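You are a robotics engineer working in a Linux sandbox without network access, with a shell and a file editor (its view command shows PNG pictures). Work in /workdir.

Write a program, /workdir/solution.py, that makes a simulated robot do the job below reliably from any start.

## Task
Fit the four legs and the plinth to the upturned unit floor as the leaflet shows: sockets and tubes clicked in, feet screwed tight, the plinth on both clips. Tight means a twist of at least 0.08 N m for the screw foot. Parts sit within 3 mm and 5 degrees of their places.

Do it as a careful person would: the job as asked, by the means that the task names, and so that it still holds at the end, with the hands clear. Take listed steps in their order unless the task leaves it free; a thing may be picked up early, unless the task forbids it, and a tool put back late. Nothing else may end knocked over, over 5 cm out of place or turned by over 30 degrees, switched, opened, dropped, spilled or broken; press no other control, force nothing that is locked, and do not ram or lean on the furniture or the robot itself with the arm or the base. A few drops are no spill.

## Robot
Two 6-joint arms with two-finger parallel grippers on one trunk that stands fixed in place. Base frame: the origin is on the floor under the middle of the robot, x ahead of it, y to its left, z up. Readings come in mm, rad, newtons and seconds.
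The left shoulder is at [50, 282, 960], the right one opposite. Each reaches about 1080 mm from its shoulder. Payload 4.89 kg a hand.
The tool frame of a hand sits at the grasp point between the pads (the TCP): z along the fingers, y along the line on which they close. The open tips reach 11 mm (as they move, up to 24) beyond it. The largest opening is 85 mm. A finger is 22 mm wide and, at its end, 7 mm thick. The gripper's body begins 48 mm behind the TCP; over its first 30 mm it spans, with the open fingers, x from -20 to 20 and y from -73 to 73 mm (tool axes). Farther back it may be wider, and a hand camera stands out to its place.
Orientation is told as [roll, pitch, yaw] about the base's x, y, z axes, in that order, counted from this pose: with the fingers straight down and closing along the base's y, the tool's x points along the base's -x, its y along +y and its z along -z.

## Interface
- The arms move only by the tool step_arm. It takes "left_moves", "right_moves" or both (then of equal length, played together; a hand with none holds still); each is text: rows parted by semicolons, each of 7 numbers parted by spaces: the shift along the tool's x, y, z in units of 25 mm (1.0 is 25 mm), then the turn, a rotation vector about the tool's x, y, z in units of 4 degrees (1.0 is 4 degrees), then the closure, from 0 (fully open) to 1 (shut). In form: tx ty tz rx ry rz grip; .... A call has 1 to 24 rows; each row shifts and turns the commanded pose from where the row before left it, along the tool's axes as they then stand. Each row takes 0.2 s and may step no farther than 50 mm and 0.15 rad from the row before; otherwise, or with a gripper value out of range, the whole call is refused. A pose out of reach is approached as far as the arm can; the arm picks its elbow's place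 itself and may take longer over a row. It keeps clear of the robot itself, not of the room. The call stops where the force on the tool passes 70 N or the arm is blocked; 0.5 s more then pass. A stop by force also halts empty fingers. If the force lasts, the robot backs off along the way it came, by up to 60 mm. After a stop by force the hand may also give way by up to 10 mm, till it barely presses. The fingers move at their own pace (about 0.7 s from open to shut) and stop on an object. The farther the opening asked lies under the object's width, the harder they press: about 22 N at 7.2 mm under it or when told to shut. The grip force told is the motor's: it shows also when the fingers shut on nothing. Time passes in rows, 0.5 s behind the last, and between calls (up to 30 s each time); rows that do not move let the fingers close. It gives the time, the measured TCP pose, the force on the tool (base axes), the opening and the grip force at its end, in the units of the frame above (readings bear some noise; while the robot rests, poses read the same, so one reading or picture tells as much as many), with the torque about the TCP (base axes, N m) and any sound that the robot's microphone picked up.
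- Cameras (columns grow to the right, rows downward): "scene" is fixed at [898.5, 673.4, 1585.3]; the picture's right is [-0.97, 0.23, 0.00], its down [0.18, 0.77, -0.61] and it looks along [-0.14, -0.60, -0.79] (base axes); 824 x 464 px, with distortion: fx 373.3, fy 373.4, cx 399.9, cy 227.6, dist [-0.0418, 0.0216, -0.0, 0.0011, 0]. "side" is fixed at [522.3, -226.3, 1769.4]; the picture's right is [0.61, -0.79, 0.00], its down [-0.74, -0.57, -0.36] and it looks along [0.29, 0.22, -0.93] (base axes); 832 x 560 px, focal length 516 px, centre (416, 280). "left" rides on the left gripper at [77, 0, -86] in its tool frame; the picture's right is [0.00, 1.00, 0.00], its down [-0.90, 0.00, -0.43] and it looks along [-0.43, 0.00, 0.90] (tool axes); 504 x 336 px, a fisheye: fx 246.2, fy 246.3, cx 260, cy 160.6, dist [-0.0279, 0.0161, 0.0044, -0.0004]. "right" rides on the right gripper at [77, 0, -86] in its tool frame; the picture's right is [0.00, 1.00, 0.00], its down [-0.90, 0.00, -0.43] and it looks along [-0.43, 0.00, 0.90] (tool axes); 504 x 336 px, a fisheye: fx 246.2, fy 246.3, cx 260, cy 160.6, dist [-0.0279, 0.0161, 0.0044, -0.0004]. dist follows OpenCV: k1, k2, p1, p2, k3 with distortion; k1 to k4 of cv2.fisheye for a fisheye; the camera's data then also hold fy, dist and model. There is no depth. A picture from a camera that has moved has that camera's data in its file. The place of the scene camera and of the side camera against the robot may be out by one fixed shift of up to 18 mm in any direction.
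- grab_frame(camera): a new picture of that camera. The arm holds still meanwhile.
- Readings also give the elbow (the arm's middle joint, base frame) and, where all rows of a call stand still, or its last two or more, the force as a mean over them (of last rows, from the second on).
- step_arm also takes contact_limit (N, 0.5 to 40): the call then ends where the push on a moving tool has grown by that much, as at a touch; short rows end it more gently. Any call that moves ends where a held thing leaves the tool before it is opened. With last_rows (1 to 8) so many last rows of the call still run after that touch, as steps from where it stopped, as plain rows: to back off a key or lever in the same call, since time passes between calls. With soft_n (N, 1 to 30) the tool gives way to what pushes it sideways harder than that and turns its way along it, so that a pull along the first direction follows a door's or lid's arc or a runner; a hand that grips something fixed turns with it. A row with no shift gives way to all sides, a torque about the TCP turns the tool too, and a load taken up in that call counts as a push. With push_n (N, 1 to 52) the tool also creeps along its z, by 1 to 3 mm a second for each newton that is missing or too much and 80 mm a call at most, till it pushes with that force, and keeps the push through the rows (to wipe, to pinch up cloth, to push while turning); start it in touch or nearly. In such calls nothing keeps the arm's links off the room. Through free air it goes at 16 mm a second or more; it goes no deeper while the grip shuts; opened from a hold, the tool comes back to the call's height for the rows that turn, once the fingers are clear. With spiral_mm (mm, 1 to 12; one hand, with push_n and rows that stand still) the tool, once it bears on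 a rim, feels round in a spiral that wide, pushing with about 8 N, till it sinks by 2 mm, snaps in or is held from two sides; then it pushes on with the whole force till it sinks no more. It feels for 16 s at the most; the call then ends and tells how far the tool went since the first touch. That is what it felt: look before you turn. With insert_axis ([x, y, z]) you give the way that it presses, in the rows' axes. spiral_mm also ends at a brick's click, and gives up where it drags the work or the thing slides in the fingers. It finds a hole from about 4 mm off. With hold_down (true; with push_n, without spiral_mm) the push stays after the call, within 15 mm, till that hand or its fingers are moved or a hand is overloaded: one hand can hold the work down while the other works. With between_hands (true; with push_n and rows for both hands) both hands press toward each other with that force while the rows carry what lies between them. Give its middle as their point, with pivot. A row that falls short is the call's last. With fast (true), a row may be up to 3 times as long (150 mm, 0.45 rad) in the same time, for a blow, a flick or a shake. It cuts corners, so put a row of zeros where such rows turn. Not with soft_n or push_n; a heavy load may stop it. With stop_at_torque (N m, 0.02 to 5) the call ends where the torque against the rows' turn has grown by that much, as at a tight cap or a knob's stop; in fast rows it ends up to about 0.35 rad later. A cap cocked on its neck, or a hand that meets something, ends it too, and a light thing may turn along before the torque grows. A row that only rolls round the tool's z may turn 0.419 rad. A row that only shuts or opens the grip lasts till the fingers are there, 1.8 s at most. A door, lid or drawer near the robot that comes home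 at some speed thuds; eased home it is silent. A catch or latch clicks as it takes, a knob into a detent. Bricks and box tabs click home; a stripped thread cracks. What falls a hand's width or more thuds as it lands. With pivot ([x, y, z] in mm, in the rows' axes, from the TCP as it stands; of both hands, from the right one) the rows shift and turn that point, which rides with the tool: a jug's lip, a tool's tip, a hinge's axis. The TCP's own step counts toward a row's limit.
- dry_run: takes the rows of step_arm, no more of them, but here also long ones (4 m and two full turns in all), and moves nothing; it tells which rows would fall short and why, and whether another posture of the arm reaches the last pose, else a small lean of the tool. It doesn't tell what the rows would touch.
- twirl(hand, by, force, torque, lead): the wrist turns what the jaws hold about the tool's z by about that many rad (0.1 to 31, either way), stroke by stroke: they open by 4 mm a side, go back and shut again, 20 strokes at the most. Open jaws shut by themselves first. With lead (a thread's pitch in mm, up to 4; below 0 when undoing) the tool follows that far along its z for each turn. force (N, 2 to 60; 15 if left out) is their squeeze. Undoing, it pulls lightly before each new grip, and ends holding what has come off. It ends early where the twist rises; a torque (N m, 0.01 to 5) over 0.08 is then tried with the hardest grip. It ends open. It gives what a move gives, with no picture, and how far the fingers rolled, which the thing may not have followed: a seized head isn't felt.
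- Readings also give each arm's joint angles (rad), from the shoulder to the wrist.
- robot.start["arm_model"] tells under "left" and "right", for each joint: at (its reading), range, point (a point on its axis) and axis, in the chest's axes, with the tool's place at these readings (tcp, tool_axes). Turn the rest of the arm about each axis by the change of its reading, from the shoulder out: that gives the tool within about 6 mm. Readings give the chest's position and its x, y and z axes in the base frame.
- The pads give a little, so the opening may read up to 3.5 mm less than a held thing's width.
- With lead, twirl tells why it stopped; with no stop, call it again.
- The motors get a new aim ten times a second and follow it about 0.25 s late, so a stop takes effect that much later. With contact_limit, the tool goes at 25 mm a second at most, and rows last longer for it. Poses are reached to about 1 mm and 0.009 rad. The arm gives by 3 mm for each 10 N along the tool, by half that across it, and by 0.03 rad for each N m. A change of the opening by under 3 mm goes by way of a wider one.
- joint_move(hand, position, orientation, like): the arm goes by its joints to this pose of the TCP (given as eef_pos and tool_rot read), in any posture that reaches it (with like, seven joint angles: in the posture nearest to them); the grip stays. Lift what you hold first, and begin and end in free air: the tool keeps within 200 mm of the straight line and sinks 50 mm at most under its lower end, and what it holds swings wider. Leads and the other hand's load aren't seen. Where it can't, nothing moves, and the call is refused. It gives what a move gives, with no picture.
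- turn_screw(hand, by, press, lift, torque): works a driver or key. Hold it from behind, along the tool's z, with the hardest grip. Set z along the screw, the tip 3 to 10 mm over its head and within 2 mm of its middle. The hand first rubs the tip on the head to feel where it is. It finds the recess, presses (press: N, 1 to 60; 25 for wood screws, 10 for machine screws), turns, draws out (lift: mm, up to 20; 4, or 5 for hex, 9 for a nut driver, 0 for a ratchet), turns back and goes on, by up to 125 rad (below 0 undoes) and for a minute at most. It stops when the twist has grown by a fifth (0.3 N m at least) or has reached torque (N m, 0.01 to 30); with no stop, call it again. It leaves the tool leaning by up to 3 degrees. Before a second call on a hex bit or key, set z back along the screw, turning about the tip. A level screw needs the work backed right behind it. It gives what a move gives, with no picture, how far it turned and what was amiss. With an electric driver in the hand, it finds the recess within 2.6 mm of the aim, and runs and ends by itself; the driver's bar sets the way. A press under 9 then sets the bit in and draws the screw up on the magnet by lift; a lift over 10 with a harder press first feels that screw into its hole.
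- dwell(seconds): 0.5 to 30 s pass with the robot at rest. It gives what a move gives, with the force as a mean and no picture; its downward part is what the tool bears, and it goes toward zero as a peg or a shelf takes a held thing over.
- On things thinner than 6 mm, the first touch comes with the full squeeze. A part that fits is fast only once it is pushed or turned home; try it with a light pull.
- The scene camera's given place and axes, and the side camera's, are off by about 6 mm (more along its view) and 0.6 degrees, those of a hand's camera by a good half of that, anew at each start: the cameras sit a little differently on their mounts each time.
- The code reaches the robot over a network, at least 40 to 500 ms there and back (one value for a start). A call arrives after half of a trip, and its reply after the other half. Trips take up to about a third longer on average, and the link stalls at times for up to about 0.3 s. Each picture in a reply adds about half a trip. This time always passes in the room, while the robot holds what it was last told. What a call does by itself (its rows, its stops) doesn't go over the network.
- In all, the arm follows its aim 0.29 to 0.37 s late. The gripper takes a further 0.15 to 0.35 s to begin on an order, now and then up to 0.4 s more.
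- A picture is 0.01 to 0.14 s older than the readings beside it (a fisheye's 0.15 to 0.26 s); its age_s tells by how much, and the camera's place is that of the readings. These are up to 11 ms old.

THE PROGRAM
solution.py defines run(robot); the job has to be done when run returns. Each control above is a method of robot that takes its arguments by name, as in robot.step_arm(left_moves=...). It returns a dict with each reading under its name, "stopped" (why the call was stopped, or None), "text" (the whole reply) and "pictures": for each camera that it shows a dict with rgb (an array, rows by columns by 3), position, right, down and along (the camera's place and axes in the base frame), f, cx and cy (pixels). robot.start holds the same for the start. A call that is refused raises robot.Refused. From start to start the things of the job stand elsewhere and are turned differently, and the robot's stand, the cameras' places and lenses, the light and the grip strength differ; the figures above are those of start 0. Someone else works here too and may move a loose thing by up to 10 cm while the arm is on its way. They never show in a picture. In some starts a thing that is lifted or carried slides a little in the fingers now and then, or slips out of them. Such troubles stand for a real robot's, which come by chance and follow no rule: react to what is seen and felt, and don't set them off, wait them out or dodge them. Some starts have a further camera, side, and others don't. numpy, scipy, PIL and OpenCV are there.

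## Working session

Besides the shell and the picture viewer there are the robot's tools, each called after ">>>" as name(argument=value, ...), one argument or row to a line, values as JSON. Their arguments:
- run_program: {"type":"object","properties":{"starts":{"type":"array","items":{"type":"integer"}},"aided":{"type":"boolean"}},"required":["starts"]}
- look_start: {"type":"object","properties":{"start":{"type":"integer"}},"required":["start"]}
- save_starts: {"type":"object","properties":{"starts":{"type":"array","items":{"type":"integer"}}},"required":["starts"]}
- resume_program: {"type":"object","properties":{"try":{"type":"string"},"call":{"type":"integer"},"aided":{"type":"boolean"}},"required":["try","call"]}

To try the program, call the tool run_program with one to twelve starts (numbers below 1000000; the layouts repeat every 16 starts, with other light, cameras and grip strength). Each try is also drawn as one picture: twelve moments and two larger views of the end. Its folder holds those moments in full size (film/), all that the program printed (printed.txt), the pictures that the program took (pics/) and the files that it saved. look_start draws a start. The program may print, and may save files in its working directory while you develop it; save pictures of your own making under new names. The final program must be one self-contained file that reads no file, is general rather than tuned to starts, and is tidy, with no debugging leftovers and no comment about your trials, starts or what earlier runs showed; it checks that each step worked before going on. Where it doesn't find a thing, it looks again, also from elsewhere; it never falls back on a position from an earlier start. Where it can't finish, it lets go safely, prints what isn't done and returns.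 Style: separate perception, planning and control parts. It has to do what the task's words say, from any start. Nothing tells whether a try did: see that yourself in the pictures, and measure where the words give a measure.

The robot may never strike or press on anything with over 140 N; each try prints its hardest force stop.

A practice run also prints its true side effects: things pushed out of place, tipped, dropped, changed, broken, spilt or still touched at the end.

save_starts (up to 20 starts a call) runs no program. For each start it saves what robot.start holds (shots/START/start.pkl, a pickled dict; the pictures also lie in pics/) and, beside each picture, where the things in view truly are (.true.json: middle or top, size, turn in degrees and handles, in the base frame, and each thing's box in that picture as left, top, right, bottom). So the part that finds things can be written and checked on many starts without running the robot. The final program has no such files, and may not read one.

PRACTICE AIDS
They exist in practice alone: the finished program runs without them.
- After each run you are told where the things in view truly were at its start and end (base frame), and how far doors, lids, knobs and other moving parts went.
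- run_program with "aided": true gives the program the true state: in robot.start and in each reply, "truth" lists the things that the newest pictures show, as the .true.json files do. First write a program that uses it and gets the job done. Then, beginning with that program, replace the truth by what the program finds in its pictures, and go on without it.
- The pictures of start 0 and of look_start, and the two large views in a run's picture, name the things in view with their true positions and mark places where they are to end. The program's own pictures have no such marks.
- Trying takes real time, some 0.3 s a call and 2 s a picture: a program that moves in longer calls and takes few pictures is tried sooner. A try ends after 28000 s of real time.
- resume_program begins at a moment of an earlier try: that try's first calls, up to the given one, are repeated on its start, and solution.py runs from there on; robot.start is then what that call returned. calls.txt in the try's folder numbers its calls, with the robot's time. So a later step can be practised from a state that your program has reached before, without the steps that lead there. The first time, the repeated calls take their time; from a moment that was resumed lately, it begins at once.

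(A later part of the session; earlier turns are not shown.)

```bash
cd /workdir; cat dev/src/30_see.py
```

```text
# ======================================================================================
# Perception
# ======================================================================================

BENCH = ((120, 1220), (-700, 700))       # the x and y range within the arms' reach


class Camera:
    """What is learnt about a hand camera: how it really sits on its mount and what white looks like."""

    def __init__(self):
        self.correction = np.eye(4)
        self.white = np.full(3, 200.0)


class View:
    """One picture from a hand camera."""
    WIDEST = 62 * DEG

    def __init__(self, picture, camera, opening, screens=()):
        self.camera, self.rgb = camera, np.asarray(picture["rgb"])
        axes = np.column_stack([picture[name] for name in ("right", "down", "along")])
        self.nominal = frame(Rotation.from_matrix(axes).as_matrix(), picture["position"])
        self.focal = np.array([picture["f"], picture.get("fy", picture["f"])])
        self.centre = np.array([picture["cx"], picture["cy"]])
        self.lens = np.append(np.asarray(picture["dist"])[::-1], 1.0)
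        self.free = self._clear_of_hand(opening)
        for screen in screens:
            self._hide(carry(inverse(self.pose) @ screen.pose, screen.shape.rim), self.free)
        self.tones = {}

    @property
    def pose(self):
        return self.nominal @ self.camera.correction

    @property
    def eye(self):
        return self.pose[:3, 3]

    def _pixels(self, local):
        across = np.hypot(local[..., 0], local[..., 1]) + 1e-9
        angle = np.minimum(np.arctan2(across, local[..., 2]), 1.4)
        bent = angle * np.polyval(self.lens, angle ** 2)
        return self.centre + self.focal * local[..., :2] * (bent / across)[..., None]

    def project(self, points):
        pose = self.pose
        return self._pixels((points - pose[:3, 3]) @ pose[:3, :3])

    def rays(self, pixels):
        flat = (pixels - self.centre) / self.focal
        bent = angle = length(flat)[..., None]
        for _ in range(6):
            angle = bent / np.polyval(self.lens, angle ** 2)
        return np.concatenate([unit(flat) * np.sin(angle), np.cos(angle)], -1) @ self.pose[:3, :3].T

    def on_level(self, pixels, level):
        rays = self.rays(pixels)
        return self.eye + rays * ((level - self.eye[2]) / np.minimum(rays[..., 2:], -1e-3))

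    def _clear_of_hand(self, opening):
        free = np.zeros(self.rgb.shape[:2], np.uint8)
        cv2.circle(free, tuple(self.centre.astype(int)), int(self.focal[0] * self.WIDEST), 1, -1)
        free[:2], free[-2:], free[:, :2], free[:, -2:] = 0, 0, 0, 0
        half, tip = opening / 2, finger_tip(opening)
        blocks = [Box((-21, -46, -85), (21, 46, -54))]
        for side in (-1, 1):
            for depth, inner, outer, back, front in ((13, half - 2, half + 9, tip - 40, tip + 2),
                                                     (15, half - 2, half + 17, tip - 52, tip - 34),
                                                     (15, half + 5, half + 32, -62, tip - 46),
                                                     (20, 0.6 * half, half + 10, -62, tip - 52),
                                                     (20, 0.4 * half, 76, -85, -58),
                                                     (20, half - 4, half + 24, -62, tip - 44)):
                blocks.append(Box((-depth, side * inner, back), (depth, side * outer, front)))
        for block in blocks:
            self._hide(carry(inverse(CAMERA_ON_TOOL), box_edges(block, 4)[0]), free)
        return free

    def _hide(self, local, free):
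        pixels = self._pixels(local[local[:, 2] > 0])
        if len(pixels):
            cv2.fillConvexPoly(free, cv2.convexHull(np.round(pixels).astype(np.int32)), 0)

    def tone(self, name):
        """A map that is high where the picture has the named colour, and NaN where the hand is."""
        if name not in self.tones:
            colours = cv2.GaussianBlur(self.rgb.astype(np.float32), (0, 0), 0.6) / self.camera.white
            self.tones[name] = np.where(self.free, TONES[name](*np.moveaxis(colours, -1, 0)), np.nan).astype(np.float32)
        return self.tones[name]

    def read(self, name, pixels):
        flat = pixels.reshape(-1, 2).astype(np.float32)
        grid = np.pad(flat, ((0, 512 - len(flat) % 512), (0, 0))).reshape(-1, 512, 2)
        values = cv2.remap(self.tone(name), grid, None, cv2.INTER_LINEAR, borderValue=np.nan)
        return values.ravel()[:len(flat)].reshape(pixels.shape[:-1])

    def sample(self, name, points, screens=()):
        """The tone at points; NaN where they are out of sight or behind one of the screens."""
        values = self.read(name, self.project(points))
        for screen in screens:
            seen = np.isfinite(values)
            values[seen] = np.where(screen.entry(self.eye, points[seen] - self.eye) < 0.99, np.nan, values[seen])
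        return values


TONES = {
    "r": lambda r, g, b: r,
    "g": lambda r, g, b: g,
    "b": lambda r, g, b: b,
    "white": lambda r, g, b: ((g + b) / 2) ** 1.5,
    "dark edge": lambda r, g, b: -r ** 1.5,
    "deep": lambda r, g, b: ramp(r + g + b, 1.0, 0.2),
    "deep edge": lambda r, g, b: -np.minimum(r + g + b, 1.3) / 2,
    "black": lambda r, g, b: ramp(r, 0.46, 0.32),
    "dark": lambda r, g, b: np.maximum(ramp(r, 0.30, 0.20), ramp(r, 0.72, 0.62) * ramp(abs(r - b), 0.13, 0.07)),
    "orange": lambda r, g, b: ramp((r - g) / (r + g + 0.1), 0.15, 0.26),
    "green": lambda r, g, b: ramp((g - np.maximum(r, b)) / (g + 0.1), 0.0, 0.12),
    "orange edge": lambda r, g, b: r - 1.35 * g,
    "green edge": lambda r, g, b: 2 * (g - r),
    "yellow": lambda r, g, b: 1.0 * ((g > 2.6 * b) & (g > 0.66 * r) & (g > 0.3)),
    "wood": lambda r, g, b: ramp((r - b) / (r + b + 0.1), 0.08, 0.16),
}


# ---- fitting a known shape to the edges in pictures

def outline(thing, eye, step):
    """Points on a thing's outline as seen from eye, and the outward direction at each."""
    shape, local = thing.shape, carry(inverse(thing.pose), eye[None])[0]
    lines = [edge for solid in shape.solids for edge in solid.edges(local, step)]
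    points, tangents = (np.vstack(column) for column in zip(*lines))
    normals = unit(np.cross(points - local, tangents))
    ahead, behind = (np.isfinite(shape.entry(local, points + side * normals - local)) for side in (0.2, -0.2))
    points, normals = points[ahead != behind], np.where(ahead[:, None], -normals, normals)[ahead != behind]
    if shape.holes:
        points, normals = points[points[:, 2] == 0], normals[points[:, 2] == 0]
    for hole in shape.holes:
        ring, tangents = circle(HOLE_RADIUS, 0, step / 4)
        near = ring @ (local - (*hole, 0)) > 0
        points = np.vstack([points, ring[near] + (*hole, 0)])
        normals = np.vstack([normals, unit(np.cross(tangents, ring + (*hole, 0) - local))[near]])
    return carry(thing.pose, points), normals @ thing.pose[:3, :3].T


@dataclass
class Edges:
    """Outline points, and how far outward of each (in pixels; NaN if nowhere) the picture has the edge."""
    points: np.ndarray
    normals: np.ndarray
    scale: np.ndarray
    offset: np.ndarray


def find_edges(view, thing, others, span, tone):
    """Searches span mm to either side of the thing's outline for a fall in tone."""
    eye = view.eye
    distance = length(thing.middle - eye)
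    points, normals = outline(thing, eye, round(max(1, distance / 100, thing.shape.size / 22)))
    outside = points + 2.5 * normals - eye
    clear = np.ones(len(points), bool)
    for other in others:
        bearing = length(unit(other.middle - eye) - unit(thing.middle - eye))
        if bearing < 1.3 * (thing.shape.size / distance + other.shape.size / length(other.middle - eye)):
            blends = other.shape.tone == thing.shape.tone != "white"
            clear &= other.entry(eye, outside) >= (np.inf if blends else 0.995)
    points, normals = points[clear], normals[clear]
    pixels = view.project(points)
    across = view.project(points + normals) - pixels
    along = unit(view.project(points + np.cross(normals, unit(points - eye))) - pixels)
    across -= along * np.sum(across * along, -1, keepdims=True)
    scale = length(across)
    widest = max(2.0, span * view.focal[0] / distance)
    steps = np.arange(-np.ceil(widest) - 1, np.ceil(widest) + 1.1, 0.5)
    profile = view.read(tone, pixels[:, None] + steps[:, None] * unit(across)[:, None])
    fall, steps = profile[:, :-2] - profile[:, 2:], steps[1:-1]
    seen = np.isfinite(fall[:, abs(steps) <= 2]).all(1)
    fall = np.nan_to_num(fall[seen])
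    peaks = (fall[:, 1:-1] >= fall[:, :-2]) & (fall[:, 1:-1] > fall[:, 2:]) & (fall[:, 1:-1] > 0.03)
    merit = peaks * np.sqrt(abs(fall[:, 1:-1])) * np.exp(-(steps[1:-1] / widest) ** 2)
    best, rows = merit.argmax(1) + 1, np.arange(len(fall))
    before, at, after = fall[rows, best - 1], fall[rows, best], fall[rows, best + 1]
    offset = steps[best] + 0.25 * (after - before) / np.maximum(2 * at - before - after, 1e-6)
    return Edges(points[seen], normals[seen], scale[seen], np.where(peaks.any(1), offset, np.nan))


def motion_slopes(edges, pivot):
    """Pixels that each edge moves per mm and per rad of a motion in the pivot frame's axes."""
    normals = edges.normals @ pivot[:3, :3]
    arms = (edges.points - pivot[:3, 3]) @ pivot[:3, :3]
    return edges.scale[:, None] * np.hstack([normals, np.cross(arms, normals)])


def motion(twist):
    return frame(Rotation.from_rotvec(twist[3:]).as_matrix(), twist[:3])


def solve_edges(slopes, offsets, spread, so_far):
    """Robust least squares for a step, held near the first guess by the spread of each unknown."""
    found = np.isfinite(offsets)
    slopes, offsets = slopes[found] * spread, offsets[found]
    step, prior = np.zeros(len(spread)), so_far / np.maximum(spread, 1e-9)
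    for _ in range(6 if len(offsets) else 0):
        errors = offsets - slopes @ step
        weights = 1 / (1 + (errors / max(0.3, 1.5 * np.median(abs(errors)))) ** 2) ** 2
        step = np.linalg.solve(slopes.T * weights @ slopes + np.eye(len(spread)), slopes.T * weights @ offsets - prior)
    return step * spread


def edge_tone(shape, span):
    """A wide search goes by the thing's colour, a narrow one by a map that keeps edges in their place."""
    return shape.tone + " edge" if span < 5 and shape.tone != "white" else shape.tone


def fit(things, views, others, spread, spans=(10, 6, 3, 2), pivot=None):
    """Moves things as one body onto their edges in the views; spread says how freely in the pivot frame.

    Returns the motion and the share of the outline in view that then lies on an edge.
    """
    pivot, spread = shift(*things[0].middle) if pivot is None else pivot, np.array(spread, float)
    twist, moved, agreement = np.zeros(6), np.eye(4), 0.0
    for span in spans:
        placed = [Thing(shape, moved @ thing.pose) for thing in things for shape in (thing.shape, *thing.shape.marks)]
        edges = [find_edges(view, thing, others + [t for t in placed if t is not thing], span,
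                            edge_tone(thing.shape, span)) for view in views for thing in placed]
        slopes = np.vstack([motion_slopes(each, pivot) for each in edges])
        offsets = np.concatenate([each.offset for each in edges])
        step = solve_edges(slopes, offsets, spread, twist)
        twist += step
        moved = pivot @ motion(twist) @ inverse(pivot)
        allowed = np.concatenate([np.maximum(1.0, each.scale) for each in edges])
        agreement = np.sum(abs(offsets - slopes @ step) < allowed) / max(len(offsets), 25)
    return moved, agreement


# ---- the panel and the cameras' own errors

def yellow_patches(view):
    """Convex outlines of the yellow patches that lie wholly in view."""
    inner = cv2.erode(view.free, np.ones((3, 3)))
    yellow = cv2.dilate(np.uint8(view.tone("yellow") > 0), np.ones((3, 3)))
    contours, _ = cv2.findContours(yellow, cv2.RETR_EXTERNAL, cv2.CHAIN_APPROX_NONE)
    return [cv2.convexHull(c)[:, 0].astype(float) for c in contours
            if cv2.contourArea(c) > 120 and inner[c[:, 0, 1], c[:, 0, 0]].all()]


def nearest_point(eyes, rays):
    across = np.eye(3) - rays[:, :, None] * rays[:, None]
    return np.linalg.lstsq(across.sum(0), np.einsum("nij,nj->i", across, eyes), rcond=None)[0]


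def find_panel(views):
    """The panel, roughly, from its yellow label; None if no two views agree on one."""
    patches = [(view, hull) for view in views for hull in yellow_patches(view)]
    eyes = np.array([view.eye for view, _ in patches])
    rays = np.array([view.rays(np.array(cv2.minAreaRect(hull.astype(np.float32))[0])) for view, hull in patches])
    best, most = None, 1
    for pair in map(list, itertools.combinations(range(len(patches)), 2)):
        if rays[pair[0]] @ rays[pair[1]] > np.cos(12 * DEG):
            continue
        point = nearest_point(eyes[pair], rays[pair])
        boxes = {}
        for index in np.flatnonzero(length(np.cross(point - eyes, rays)) < 14):
            view, hull = patches[index]
            box = cv2.minAreaRect(view.on_level(hull, point[2])[:, :2].astype(np.float32))
            if 0.6 < box[1][0] * box[1][1] / LABEL_AREA < 1.3 and 2 < max(box[1]) / min(box[1]) < 4:
                boxes[index] = (box[2] + 90 * (box[1][1] > box[1][0])) * DEG
        if len(boxes) > most:
            best, most = boxes, len(boxes)
    if best is None:
        return None
    label = nearest_point(eyes[list(best)], rays[list(best)])
    yaw = np.angle(np.exp(2j * np.array(list(best.values()))).sum()) / 2
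    poses = frame(origin=label) @ turn(Z, [yaw, yaw + np.pi]) @ shift(0, -LABEL_MIDDLE, 0)
    fits = [fit([Thing(PANEL, pose)], views, [], (30, 30, 30, 0, 0, 0.2), (20, 14, 10, 6, 4)) for pose in poses]
    side = int(fits[1][1] > fits[0][1])
    return Thing(PANEL, fits[side][0] @ poses[side])


def balance_white(views, panel):
    face = carry(panel.pose, lattice(np.linspace(-60, 60, 5), np.linspace(-100, 20, 5), [0]).reshape(-1, 3))
    for camera in {view.camera for view in views}:
        own = [view for view in views if view.camera is camera]
        camera.white = camera.white * [median([view.sample(channel, face) for view in own], 1) for channel in "rgb"]
        for view in own:
            view.tones.clear()


def calibrate(views, panel):
    """Fits the panel's place and both cameras' mounts to the panel's edges; returns the share that agrees."""
    cameras = list({view.camera: None for view in views})
    spread = np.concatenate([[30, 30, 30, 0, 0, 0.2]] + [[3, 3, 6, 0.006, 0.006, 0.006]] * len(cameras))
    twist, first = np.zeros(len(spread)), panel.pose
    for camera in cameras:
        camera.correction = np.eye(4)
    for span in (12, 10, 6, 4, 3, 3, 3):
        slopes, offsets = [], []
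        for view in views:
            edges = find_edges(view, panel, [], span, "white")
            block = np.zeros((len(edges.offset), 1 + len(cameras), 6))
            block[:, 0] = motion_slopes(edges, panel.pose)
< truncated lines 303-390 >
...mark in marks])), unit(np.sqrt(looks))))
    for (eye_a, rays_a, looks_a), (eye_b, rays_b, looks_b) in itertools.combinations(features, 2):
        on_line = abs(unit(np.cross(rays_a, eye_b - eye_a)) @ rays_b.T) < 0.005
        alike = looks_a @ looks_b.T * on_line
        match = alike.argmax(1)
        a, b = rays_a, rays_b[match]
        normal = np.cross(a, b)
        depth = np.sum(np.cross(eye_b - eye_a, b) * normal, 1) / (np.sum(normal ** 2, 1) + 1e-9)
        good = (alike.max(1) > 0.9) & (length(normal) > 0.2) & (depth > 100) & (depth < 900)
        points.append(eye_a + (a * depth[:, None])[good])
    return np.vstack(points)


def find_boards(views, world):
    """Printed boards that stand on the bench, such as the leaflet, as boxes to keep clear of."""
    points = textured_points(views)
    points = points[(points[:, 2] > world.table + 40) & (points[:, 2] < world.table + 360)]
    for thing in world.things():
        points = points[thing.distance(points) > 15]
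    boards, random = [], np.random.default_rng(0)
    while len(points) > 40:
        tree = cKDTree(points)
        seeds = points[random.integers(len(points), size=600)]
        pairs = points[np.take_along_axis(tree.query(seeds, 40)[1], random.integers(10, 40, size=(600, 2)), 1)]
        normals = unit(np.cross(pairs[:, 0] - seeds, pairs[:, 1] - seeds))
        offsets = points - seeds[:, None]
        near = (abs(np.sum(offsets * normals[:, None], -1)) < 5) & (length(offsets) < 300)
        sheet = near[np.argmax(near.sum(1) * (abs(normals[:, 2]) < 0.8) * (length(normals) > 0.5))]
        if sheet.sum() < 40:
            break
        for _ in range(3):
            middle = points[sheet].mean(0)
            normal = np.linalg.svd(points[sheet] - middle, full_matrices=False)[2][2]
            sheet = (abs((points - middle) @ normal) < 6) & (cKDTree(points[sheet]).query(points)[0] < 60)
        normal *= np.sign(normal[2])
        level = unit(np.cross(Z, normal))
        pose = frame(np.column_stack([level, np.cross(normal, level), normal]), middle)
        low, high = np.percentile(carry(inverse(pose), points[sheet]), (1, 99), axis=0)
        foot = (world.table - middle[2]) / max(pose[2, 1], 0.3)
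        box = Box((low[0] - 35, foot, -150), (high[0] + 35, high[1] + 35, 3))
        boards.append(Thing(Shape("board", "white", (box,)), pose))
        points = points[(boards[-1].distance(points) > 20) & ~sheet]
    return boards


# How each part can come to rest: (tilt from upright, turns about its own axis).
RESTS = {
    SOCKET: ((0, (0,)), (27, (0,)), (103, (0,)), (180, (0,))),
    TUBE: ((0, (0,)), (90, (0,))),
    FOOT: ((0, (0,)), (79, (0,)), (180, (0,))),
    CLIP: ((0, (0,)), (165, (90,)), (90, (-35, 35, 145, 215))),
}
STANDING = 45 * DEG             # a part tilted farther has fallen over
VOXEL = 5.0


@cache
def resting_poses(shape):
    """Ways for a part to rest on level ground, its middle over the origin: (pose, tilt, stencil)."""
    ways = []
    for tilt, rolls in RESTS[shape]:
        headings = np.arange(0, 360, 24) if tilt % 180 or shape is CLIP else [0]
        for yaw, roll in itertools.product(headings, rolls):
            pose = turn(Z, yaw * DEG) @ turn(Y, tilt * DEG) @ turn(Z, roll * DEG) @ shift(*-shape.middle)
            pose[2, 3] -= carry(pose, shape.rim)[:, 2].min()
            ways.append((pose, tilt * DEG, stencil(Thing(shape, pose))))
    return ways


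def stencil(thing):
    """Some voxels inside a thing and some close around it."""
    high = np.minimum(abs(carry(thing.pose, thing.shape.rim)).max(0) / VOXEL + 3, (16, 16, 30)).astype(int)
    cells = lattice(np.arange(-high[0], high[0] + 1), np.arange(-high[1], high[1] + 1), np.arange(high[2]))
    depth = thing.distance((cells + 0.5 * Z) * VOXEL)
    sheltered = np.flip(np.maximum.accumulate(np.flip(depth < 0, 2), 2), 2)
    random = np.random.default_rng(0)
    groups = cells[depth < (0 if thing.shape is CLIP else -2)], cells[(depth > 5) & (depth < 12) & ~sheltered]
    return [random.permutation(group)[:70] for group in groups]


def propose(shapes, views, world, window, screens, fallen):
    """Guesses (score, thing, tilt) where the views agree on a part's colour, best first."""
    points = bench_grid(world.table + VOXEL * (np.arange(36) + 0.5), VOXEL, np.array(window) + (-80, 80))
    tone, volume = shapes[0].tone, np.zeros(points.shape[:-1], np.float32)
    seeds = consensus(views, tone, points[:, :, [2, 6]], screens).max(-1) > 0.7
    seeds &= inside(world.table_outline, points[:, :, 0]) > -40
    for known in (*world.loose, *world.fitted.values()):
        seeds &= known.distance(points[:, :, 4]) > 4
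    inner = (slice(16, -16),) * 2
    seeds = ndimage.binary_opening(seeds, np.ones((2, 2)) if tone == "dark" else np.ones((1, 1)))
    near = ndimage.binary_dilation(seeds, iterations=4)
    volume[near] = consensus(views, tone, points[near], screens)
    spots = np.argwhere(ndimage.binary_dilation(seeds, iterations=3)[inner]) + 16
    starts, strides = np.ravel_multi_index((*spots.T, 0), volume.shape), np.array(volume.strides) // 4
    low_points = points[tuple(spots.T)][:, 2]
    over_board = np.max([board.distance(low_points) < 5 for board in (world.panel, world.holder) if board], 0)
    guesses = []
    for shape in shapes:
        for pose, tilt, voxels in resting_poses(shape):
            if tilt > STANDING and not fallen:
                continue
            body, margin = (cells @ strides for cells in voxels)
            for level in (0, 1, 4) if shape is SOCKET and tilt == 0 else (0, 4):
                cells = (starts + level)[:, None]
                score = volume.ravel()[cells + body].mean(1) - 0.7 * volume.ravel()[cells + margin].mean(1)
                score = np.where(over_board | (level < 4), score, 0)
                while len(score) and score.max() > 0.42:
                    spot = spots[score.argmax()]
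                    place = shift(*points[spot[0], spot[1], 0, :2], world.table + level * VOXEL) @ pose
                    guesses.append((score.max(), Thing(shape, place), tilt))
                    score[length(spots - spot) < 7] = 0
    return sorted(guesses, key=lambda guess: -guess[0])


def likeness(part, views, others):
    """How well the colours within a part's outline suit it, from 0 to 1."""
    core = carry(part.pose, part.shape.rim[::3] * (0.8, 0.8, 0.8) + 0.2 * part.shape.middle)
    if part.shape is CLIP:
        core = carry(part.pose, np.vstack([circle(21, 7, 8)[0], [[0, 30, 5], [0, 35.5, 14]]]))
    screens = [other for other in others if other.shape.tone != part.shape.tone]
    values = np.array([view.sample(part.shape.tone, core, screens) for view in views])
    fill = np.nansum(values) / max(np.isfinite(values).sum(), 1)
    facing = [view for view in views if unit(view.eye - part.middle) @ part.pose[:3, 2] > 0.6]
    if part.shape in (SOCKET, FOOT) and facing:
        top = median([view.sample("r", carry(part.pose, circle(9, 42, 5)[0])) for view in facing], None)
        fill *= 0.5 if top is not None and (top > 0.28) != (part.shape is FOOT) else 1
    return fill


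def settle(part, views, others, spans=(9, 5, 3, 2)):
    """Fits a loose part to the views; returns how well it suits them, from 0 to 1."""
    upright = abs(part.pose[2, 2]) > 0.999
    spread = (10, 10, 3, 0.03, 0.03, 0.4) if upright else (10, 10, 3, 0.3, 0.3, 0.3)
    moved, agreement = fit([part], views, others, spread, spans)
    part.pose = moved @ part.pose
    return agreement * likeness(part, views, others)


def is_supported(part, world):
    """Whether a part's lowest point is on the table, on a board or down a hole of one."""
    lowest = carry(part.pose, part.shape.rim)[:, 2].min() - world.table
    levels = (1, 6, 19) if part.shape is SOCKET else (1, 19)
    return min(abs(lowest - level) for level in levels) < 4.5


def find_parts(shapes, views, world, window, fallen=False):
    """Parts of these shapes (all of one tone) within the window that the world does not yet know."""
    screens = world.stock(PLINTH) + world.boards
    guesses, found = propose(shapes, views, world, window, screens, fallen), []
    while guesses:
        centre = guesses[0][1].middle
        rivals = {}
        for score, part, tilt in guesses:
            if length((part.middle - centre)[:2]) < 22 and score > guesses[0][0] - 0.2:
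                rivals.setdefault((part.shape, tilt), []).append(part)
        others, chosen = world.things() + found, best_views(views, guesses[0][1], 7)
        others = [other for other in others if other.distance(centre[None])[0] < 200]
        trials = [trial for group in rivals.values() for trial in group[:3]]
        rough = np.array([settle(part, chosen[:5], others, (9, 6, 4)) for part in trials])
        trials = [trials[index] for index in np.argsort(-rough)[:4] if rough[index] > max(rough.max() - 0.2, 0.25)]
        for part in trials:
            merit = settle(part, chosen, others, (6, 3, 2)) - 0.08 * (slant(part.pose) > STANDING)
            part.views, part.merit = chosen, merit * is_supported(part, world)
        part = max(trials, key=lambda part: part.merit, default=None)
        if part and part.merit > 0.4 and all(other.distance(part.middle[None])[0] > 2 for other in others):
            found.append(part)
            guesses = [guess for guess in guesses if part.distance(guess[1].middle[None])[0] > 14]
        guesses = [guess for guess in guesses if length((guess[1].middle - centre)[:2]) >= 22]
    return sorted(found, key=lambda part: -part.merit)


# ---- second looks

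def around(place, reach):
    return tuple((middle - reach, middle + reach) for middle in place[:2])


def share_in_view(thing, view, others):
    screens = [other for other in others if not other.shape.holes]
    return np.isfinite(view.sample("r", carry(thing.pose, thing.shape.rim[::5]), screens)).mean()


def follow_part(part, view, world):
    """Refines a loose part's place with a new view; False if the view doesn't have it there.

    Where its edges are lost against a dark ground, it is enough that its colour fills its outline.
    """
    others = world.things([part])
    if share_in_view(part, view, others) < 0.3:
        return True
    moved, agreement = fit([part], [view], others, (6, 6, 0, 0, 0, 0.2), (7, 4, 3, 2))
    now = Thing(part.shape, moved @ part.pose)
    if length(now.middle - part.middle) > 8 or likeness(now, [view], others) < 0.5:
        return False
    if agreement < 0.4:
        return agreement > 0.15 and likeness(part, [view], others) > 0.75
    if length(now.middle - part.middle) > 3:
        part.pose, part.views = now.pose, []
    part.views = [view] + part.views[:7]
    tilt = 0.1 if slant(part.pose) > 5 * DEG and len(part.views) > 1 else 0
    part.pose = fit([part], part.views, others, (3, 3, 1, tilt, tilt, 0.1), (3, 2))[0] @ part.pose
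    return True


def gone_parts(view, world, place, reach):
    """The loose parts near a place that this view ought to show but doesn't."""
    near = [part for part in world.loose if length((part.middle - place)[:2]) < reach]
    return [part for part in near if share_in_view(part, view, world.things([part])) > 0.7
            and likeness(part, [view], world.things([part])) < 0.3]


def follow_panel(views, world, screens=()):
    """Corrects the place of the panel and of what is on it; False if the views don't have it near there.

    A single view is less exact than the several that it was found from, so it only tells of a clear shift.
    """
    others = world.things([world.panel]) + list(screens)
    moved, agreement = fit([world.panel], views, others, (4, 4, 0, 0, 0, 0.02), (8, 5, 3, 2))
    holes = carry(world.panel.pose, np.pad(PANEL.holes, ((0, 0), (0, 1))))
    if agreement > 0.5 and length(carry(moved, holes) - holes).max() > (2.5 if len(views) < 3 else 0.7):
        world.move_panel(moved)
    return agreement > 0.5


def seek_panel(views, world):
    """Finds the panel again after it has been shifted and turned a little; False if that fails."""
    pose = world.panel.pose
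    points = bench_grid(pose[2, 3], 5, around(pose[:3, 3], 340))[:, :, 0]
    bright = np.float32(consensus(views, "white", points) > 0.6)
    cells = 5 * lattice(np.arange(-43, 44), np.arange(-43, 44), [0])[:, :, 0]
    guesses = []
    for yaw in heading(pose) + np.arange(-45, 46, 3) * DEG:
        gap = Thing(PANEL, turn(Z, yaw)).distance(cells - 9 * Z)
        score = cv2.matchTemplate(bright, np.float32((gap < 0) - 2.0 * (gap > 0) * (gap < 15)), cv2.TM_CCORR)
        spot = np.add(np.unravel_index(score.argmax(), score.shape), 43)
        guesses.append((score.max(), shift(*points[tuple(spot)]) @ turn(Z, yaw)))
    world.move_panel(max(guesses, key=lambda guess: guess[0])[1] @ inverse(pose))
    if follow_panel(views, world) and follow_panel(views, world):
        return True
    world.move_panel(pose @ inverse(world.panel.pose))
    return False


def find_on_leg(shape, leg, views, world):
    """A part of this shape as the views show it on the leg, at or a little above its seat; None if they don't."""
    seat = world.seated(shape, leg)
    others = world.things([world.fitted.get((shape, leg))])
    part = Thing(shape, raised(seat, 5 * (shape is FOOT)), views)
    if shape is CLIP:
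        part.pose, agreement = find_tongue(part, views, others)
    else:
        moved, agreement = fit([part], views, others, (1.5, 1.5, 4, 0.01, 0.01, 0), (9, 6, 4, 3))
        part.pose = moved @ part.pose
    part.merit = agreement * likeness(part, views, others)
    return part if part.merit > 0.35 else None


def follow_held(part, tool, view, others):
    """A held part's pose, corrected where the view shows that it has clearly slid between the pads."""
    moved, agreement = fit([part], [view], others, (0.8, 0.1, 0.8, 0.001, 0.015, 0.001), (7, 4, 3, 2), tool)
    ends = carry(part.pose, np.outer((0, 2), part.shape.middle))
    slide = length((carry(moved, ends) - ends) * (1, 1, 0.5)).max()
    return moved @ part.pose if agreement > 0.4 and slide > 3 else part.pose


def follow_plinth(plinth, views, others, pivot=None):
    """The pose of the plinth near the legs once it is fitted to the views; None if they don't have it there."""
    spread = (5, 5, 5, 0.02, 0.02, 0.03) if pivot is None else (5, 0.3, 5, 0.002, 0.05, 0.002)
    moved, agreement = fit([plinth], views, others, spread, (12, 8, 4, 3, 2), pivot)
    return moved @ plinth.pose if agreement > 0.4 else None


def find_tongue(clip, views, others):
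    """The pose of a clip on its leg, whichever way it faces, and the share of its outline that agrees."""
    poses = clip.pose @ turn(Z, np.arange(0, 360, 6) * DEG)
    tongue = lattice((-8, 0, 8), (35.5,), (6, 14, 22)).reshape(-1, 3)
    turned = Thing(CLIP, poses[consensus(views, "orange", carry(poses, tongue), others).mean(1).argmax()])
    moved, agreement = fit([turned], views, others, (0.5, 0.5, 1, 0, 0, 0.2), (6, 4, 3, 2))
    return moved @ turned.pose, agreement
```

```bash
cd /workdir; sed -n 300,392p dev/src/30_see.py
```

```text
            edges = find_edges(view, panel, [], span, "white")
            block = np.zeros((len(edges.offset), 1 + len(cameras), 6))
            block[:, 0] = motion_slopes(edges, panel.pose)
            block[:, 1 + cameras.index(view.camera)] = -motion_slopes(edges, view.pose)
            slopes.append(block.reshape(-1, len(spread)))
            offsets.append(edges.offset)
        slopes, offsets = np.vstack(slopes), np.concatenate(offsets)
        twist += solve_edges(slopes, offsets, spread, twist)
        panel.pose = first @ motion(twist[:6])
        for camera, error in zip(cameras, twist[6:].reshape(-1, 6)):
            camera.correction = motion(error)
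    return np.mean(abs(offsets) < 0.8)


# ---- things that stand or lie around

def consensus(views, tone, points, screens=()):
    """Mean tone at each point over the views that see it, played down where they are few."""
    total, count = np.zeros(points.shape[:-1]), np.zeros(points.shape[:-1])
    for view in views:
        values = view.sample(tone, points, screens)
        total += np.nan_to_num(values)
        count += np.isfinite(values)
    return total / np.maximum(count, 3)


def best_views(views, thing, count):
    """The views that show the thing whole and largest."""
    rim = carry(thing.pose, thing.shape.rim[::7])
    merit = np.array([np.isfinite(view.sample("r", rim)).mean() ** 3 / length(view.eye - thing.middle)
                      for view in views])
    return [views[index] for index in np.argsort(-merit)[:count] if merit[index] > 0.1 * merit.max()]


def bench_grid(level, step, window):
    (x0, x1), (y0, y1) = window
    return lattice(np.arange(x0, x1, step), np.arange(y0, y1, step), np.atleast_1d(level))


def find_table(views, level):
    """The wooden top round the work, as the lines (a, b, c) of its convex outline."""
    points = bench_grid(level, 10, BENCH)[:, :, 0]
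    wood = ndimage.binary_opening(consensus(views, "wood", points) > 0.75, np.ones((3, 3)))
    labels, _ = ndimage.label(ndimage.binary_dilation(wood, iterations=5))
    top = wood & (labels == 1 + np.bincount(labels[wood])[1:].argmax())
    return ConvexHull(points[top][:, :2]).equations


def find_plinth(views, table):
    """The plinth standing on its long edge, its pockets toward its own -y, as a list of one or none."""
    points = bench_grid(table + 130, 5, BENCH)[:, :, 0]
    labels, count = ndimage.label(consensus(views, "green", points) > 0.7)
    if not count:
        return []
    ridge = points[labels == 1 + np.bincount(labels.ravel())[1:].argmax()]
    along = np.linalg.svd(ridge - ridge.mean(0), full_matrices=False)[2][0]
    plinth = Thing(PLINTH, shift(*ridge.mean(0)[:2], table + 6) @ turn(Z, np.arctan2(along[1], along[0])))
    plinth.views = best_views(views, plinth, 10)
    moved, agreement = fit([plinth], plinth.views, [], (30, 30, 5, 0, 0, 0.2), (25, 15, 8, 4, 3))
    poses = moved @ plinth.pose @ turn(Z, [0, np.pi])
    pockets = np.array([[x, -16, POCKET_LEVEL + 11] for x in (-105, -95, -85, 85, 95, 105)])
    shade = [consensus(views, "black", carry(pose, pockets), [Thing(PLINTH, pose)]).mean() for pose in poses]
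    plinth.pose = poses[np.argmax(shade)]
    return [plinth] if agreement > 0.5 else []


def find_holder(views, world):
    """The block with four holes in which some sockets come; None if there is none to be seen."""
    points = bench_grid(world.table + 18, 2.5, BENCH)[:, :, 0]
    shade = consensus(views, "black", points)
    ring = np.pad(np.zeros((13, 13)), 1, constant_values=1)
    spots = ndimage.uniform_filter(shade, 3) - ndimage.maximum_filter(shade, footprint=ring)
    holes = list(points[(spots > 0.3) & (spots == ndimage.maximum_filter(spots, 9))])
    holes += [part.pose[:3, 3] for part in world.loose if part.shape is SOCKET and part.pose[2, 3] > world.table + 3]
    holes, pattern, best, most = np.reshape(holes, (-1, 3))[:, :2], np.pad(HOLDER.holes, ((0, 0), (0, 1))), None, 2
    for a, b in itertools.permutations(holes, 2):
        if abs(length(b - a) - 90) < 6:
            pose = shift(*(a + b) / 2, world.table + 18) @ turn(Z, np.arctan2(*(b - a)[::-1])) @ shift(0, 45, 0)
            matches = np.sum(cKDTree(holes).query(carry(pose, pattern)[:, :2])[0] < 7)
            if matches > most:
                best, most = pose, matches
    return None if best is None else Thing(HOLDER, best)


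def textured_points(views):
    """Points in space that two views show with the same look."""
    sift, features, points = cv2.SIFT_create(contrastThreshold=0.03), [], [np.zeros((0, 3))]
    for view in views:
        marks, looks = sift.detectAndCompute(cv2.cvtColor(view.rgb, cv2.COLOR_RGB2GRAY), view.free)
        if len(marks) > 1:
            features.append((view.eye, view.rays(np.array([mark.pt for mark in marks])), unit(np.sqrt(looks))))
    for (eye_a, rays_a, looks_a), (eye_b, rays_b, looks_b) in itertools.combinations(features, 2):
        on_line = abs(unit(np.cross(rays_a, eye_b - eye_a)) @ rays_b.T) < 0.005
```

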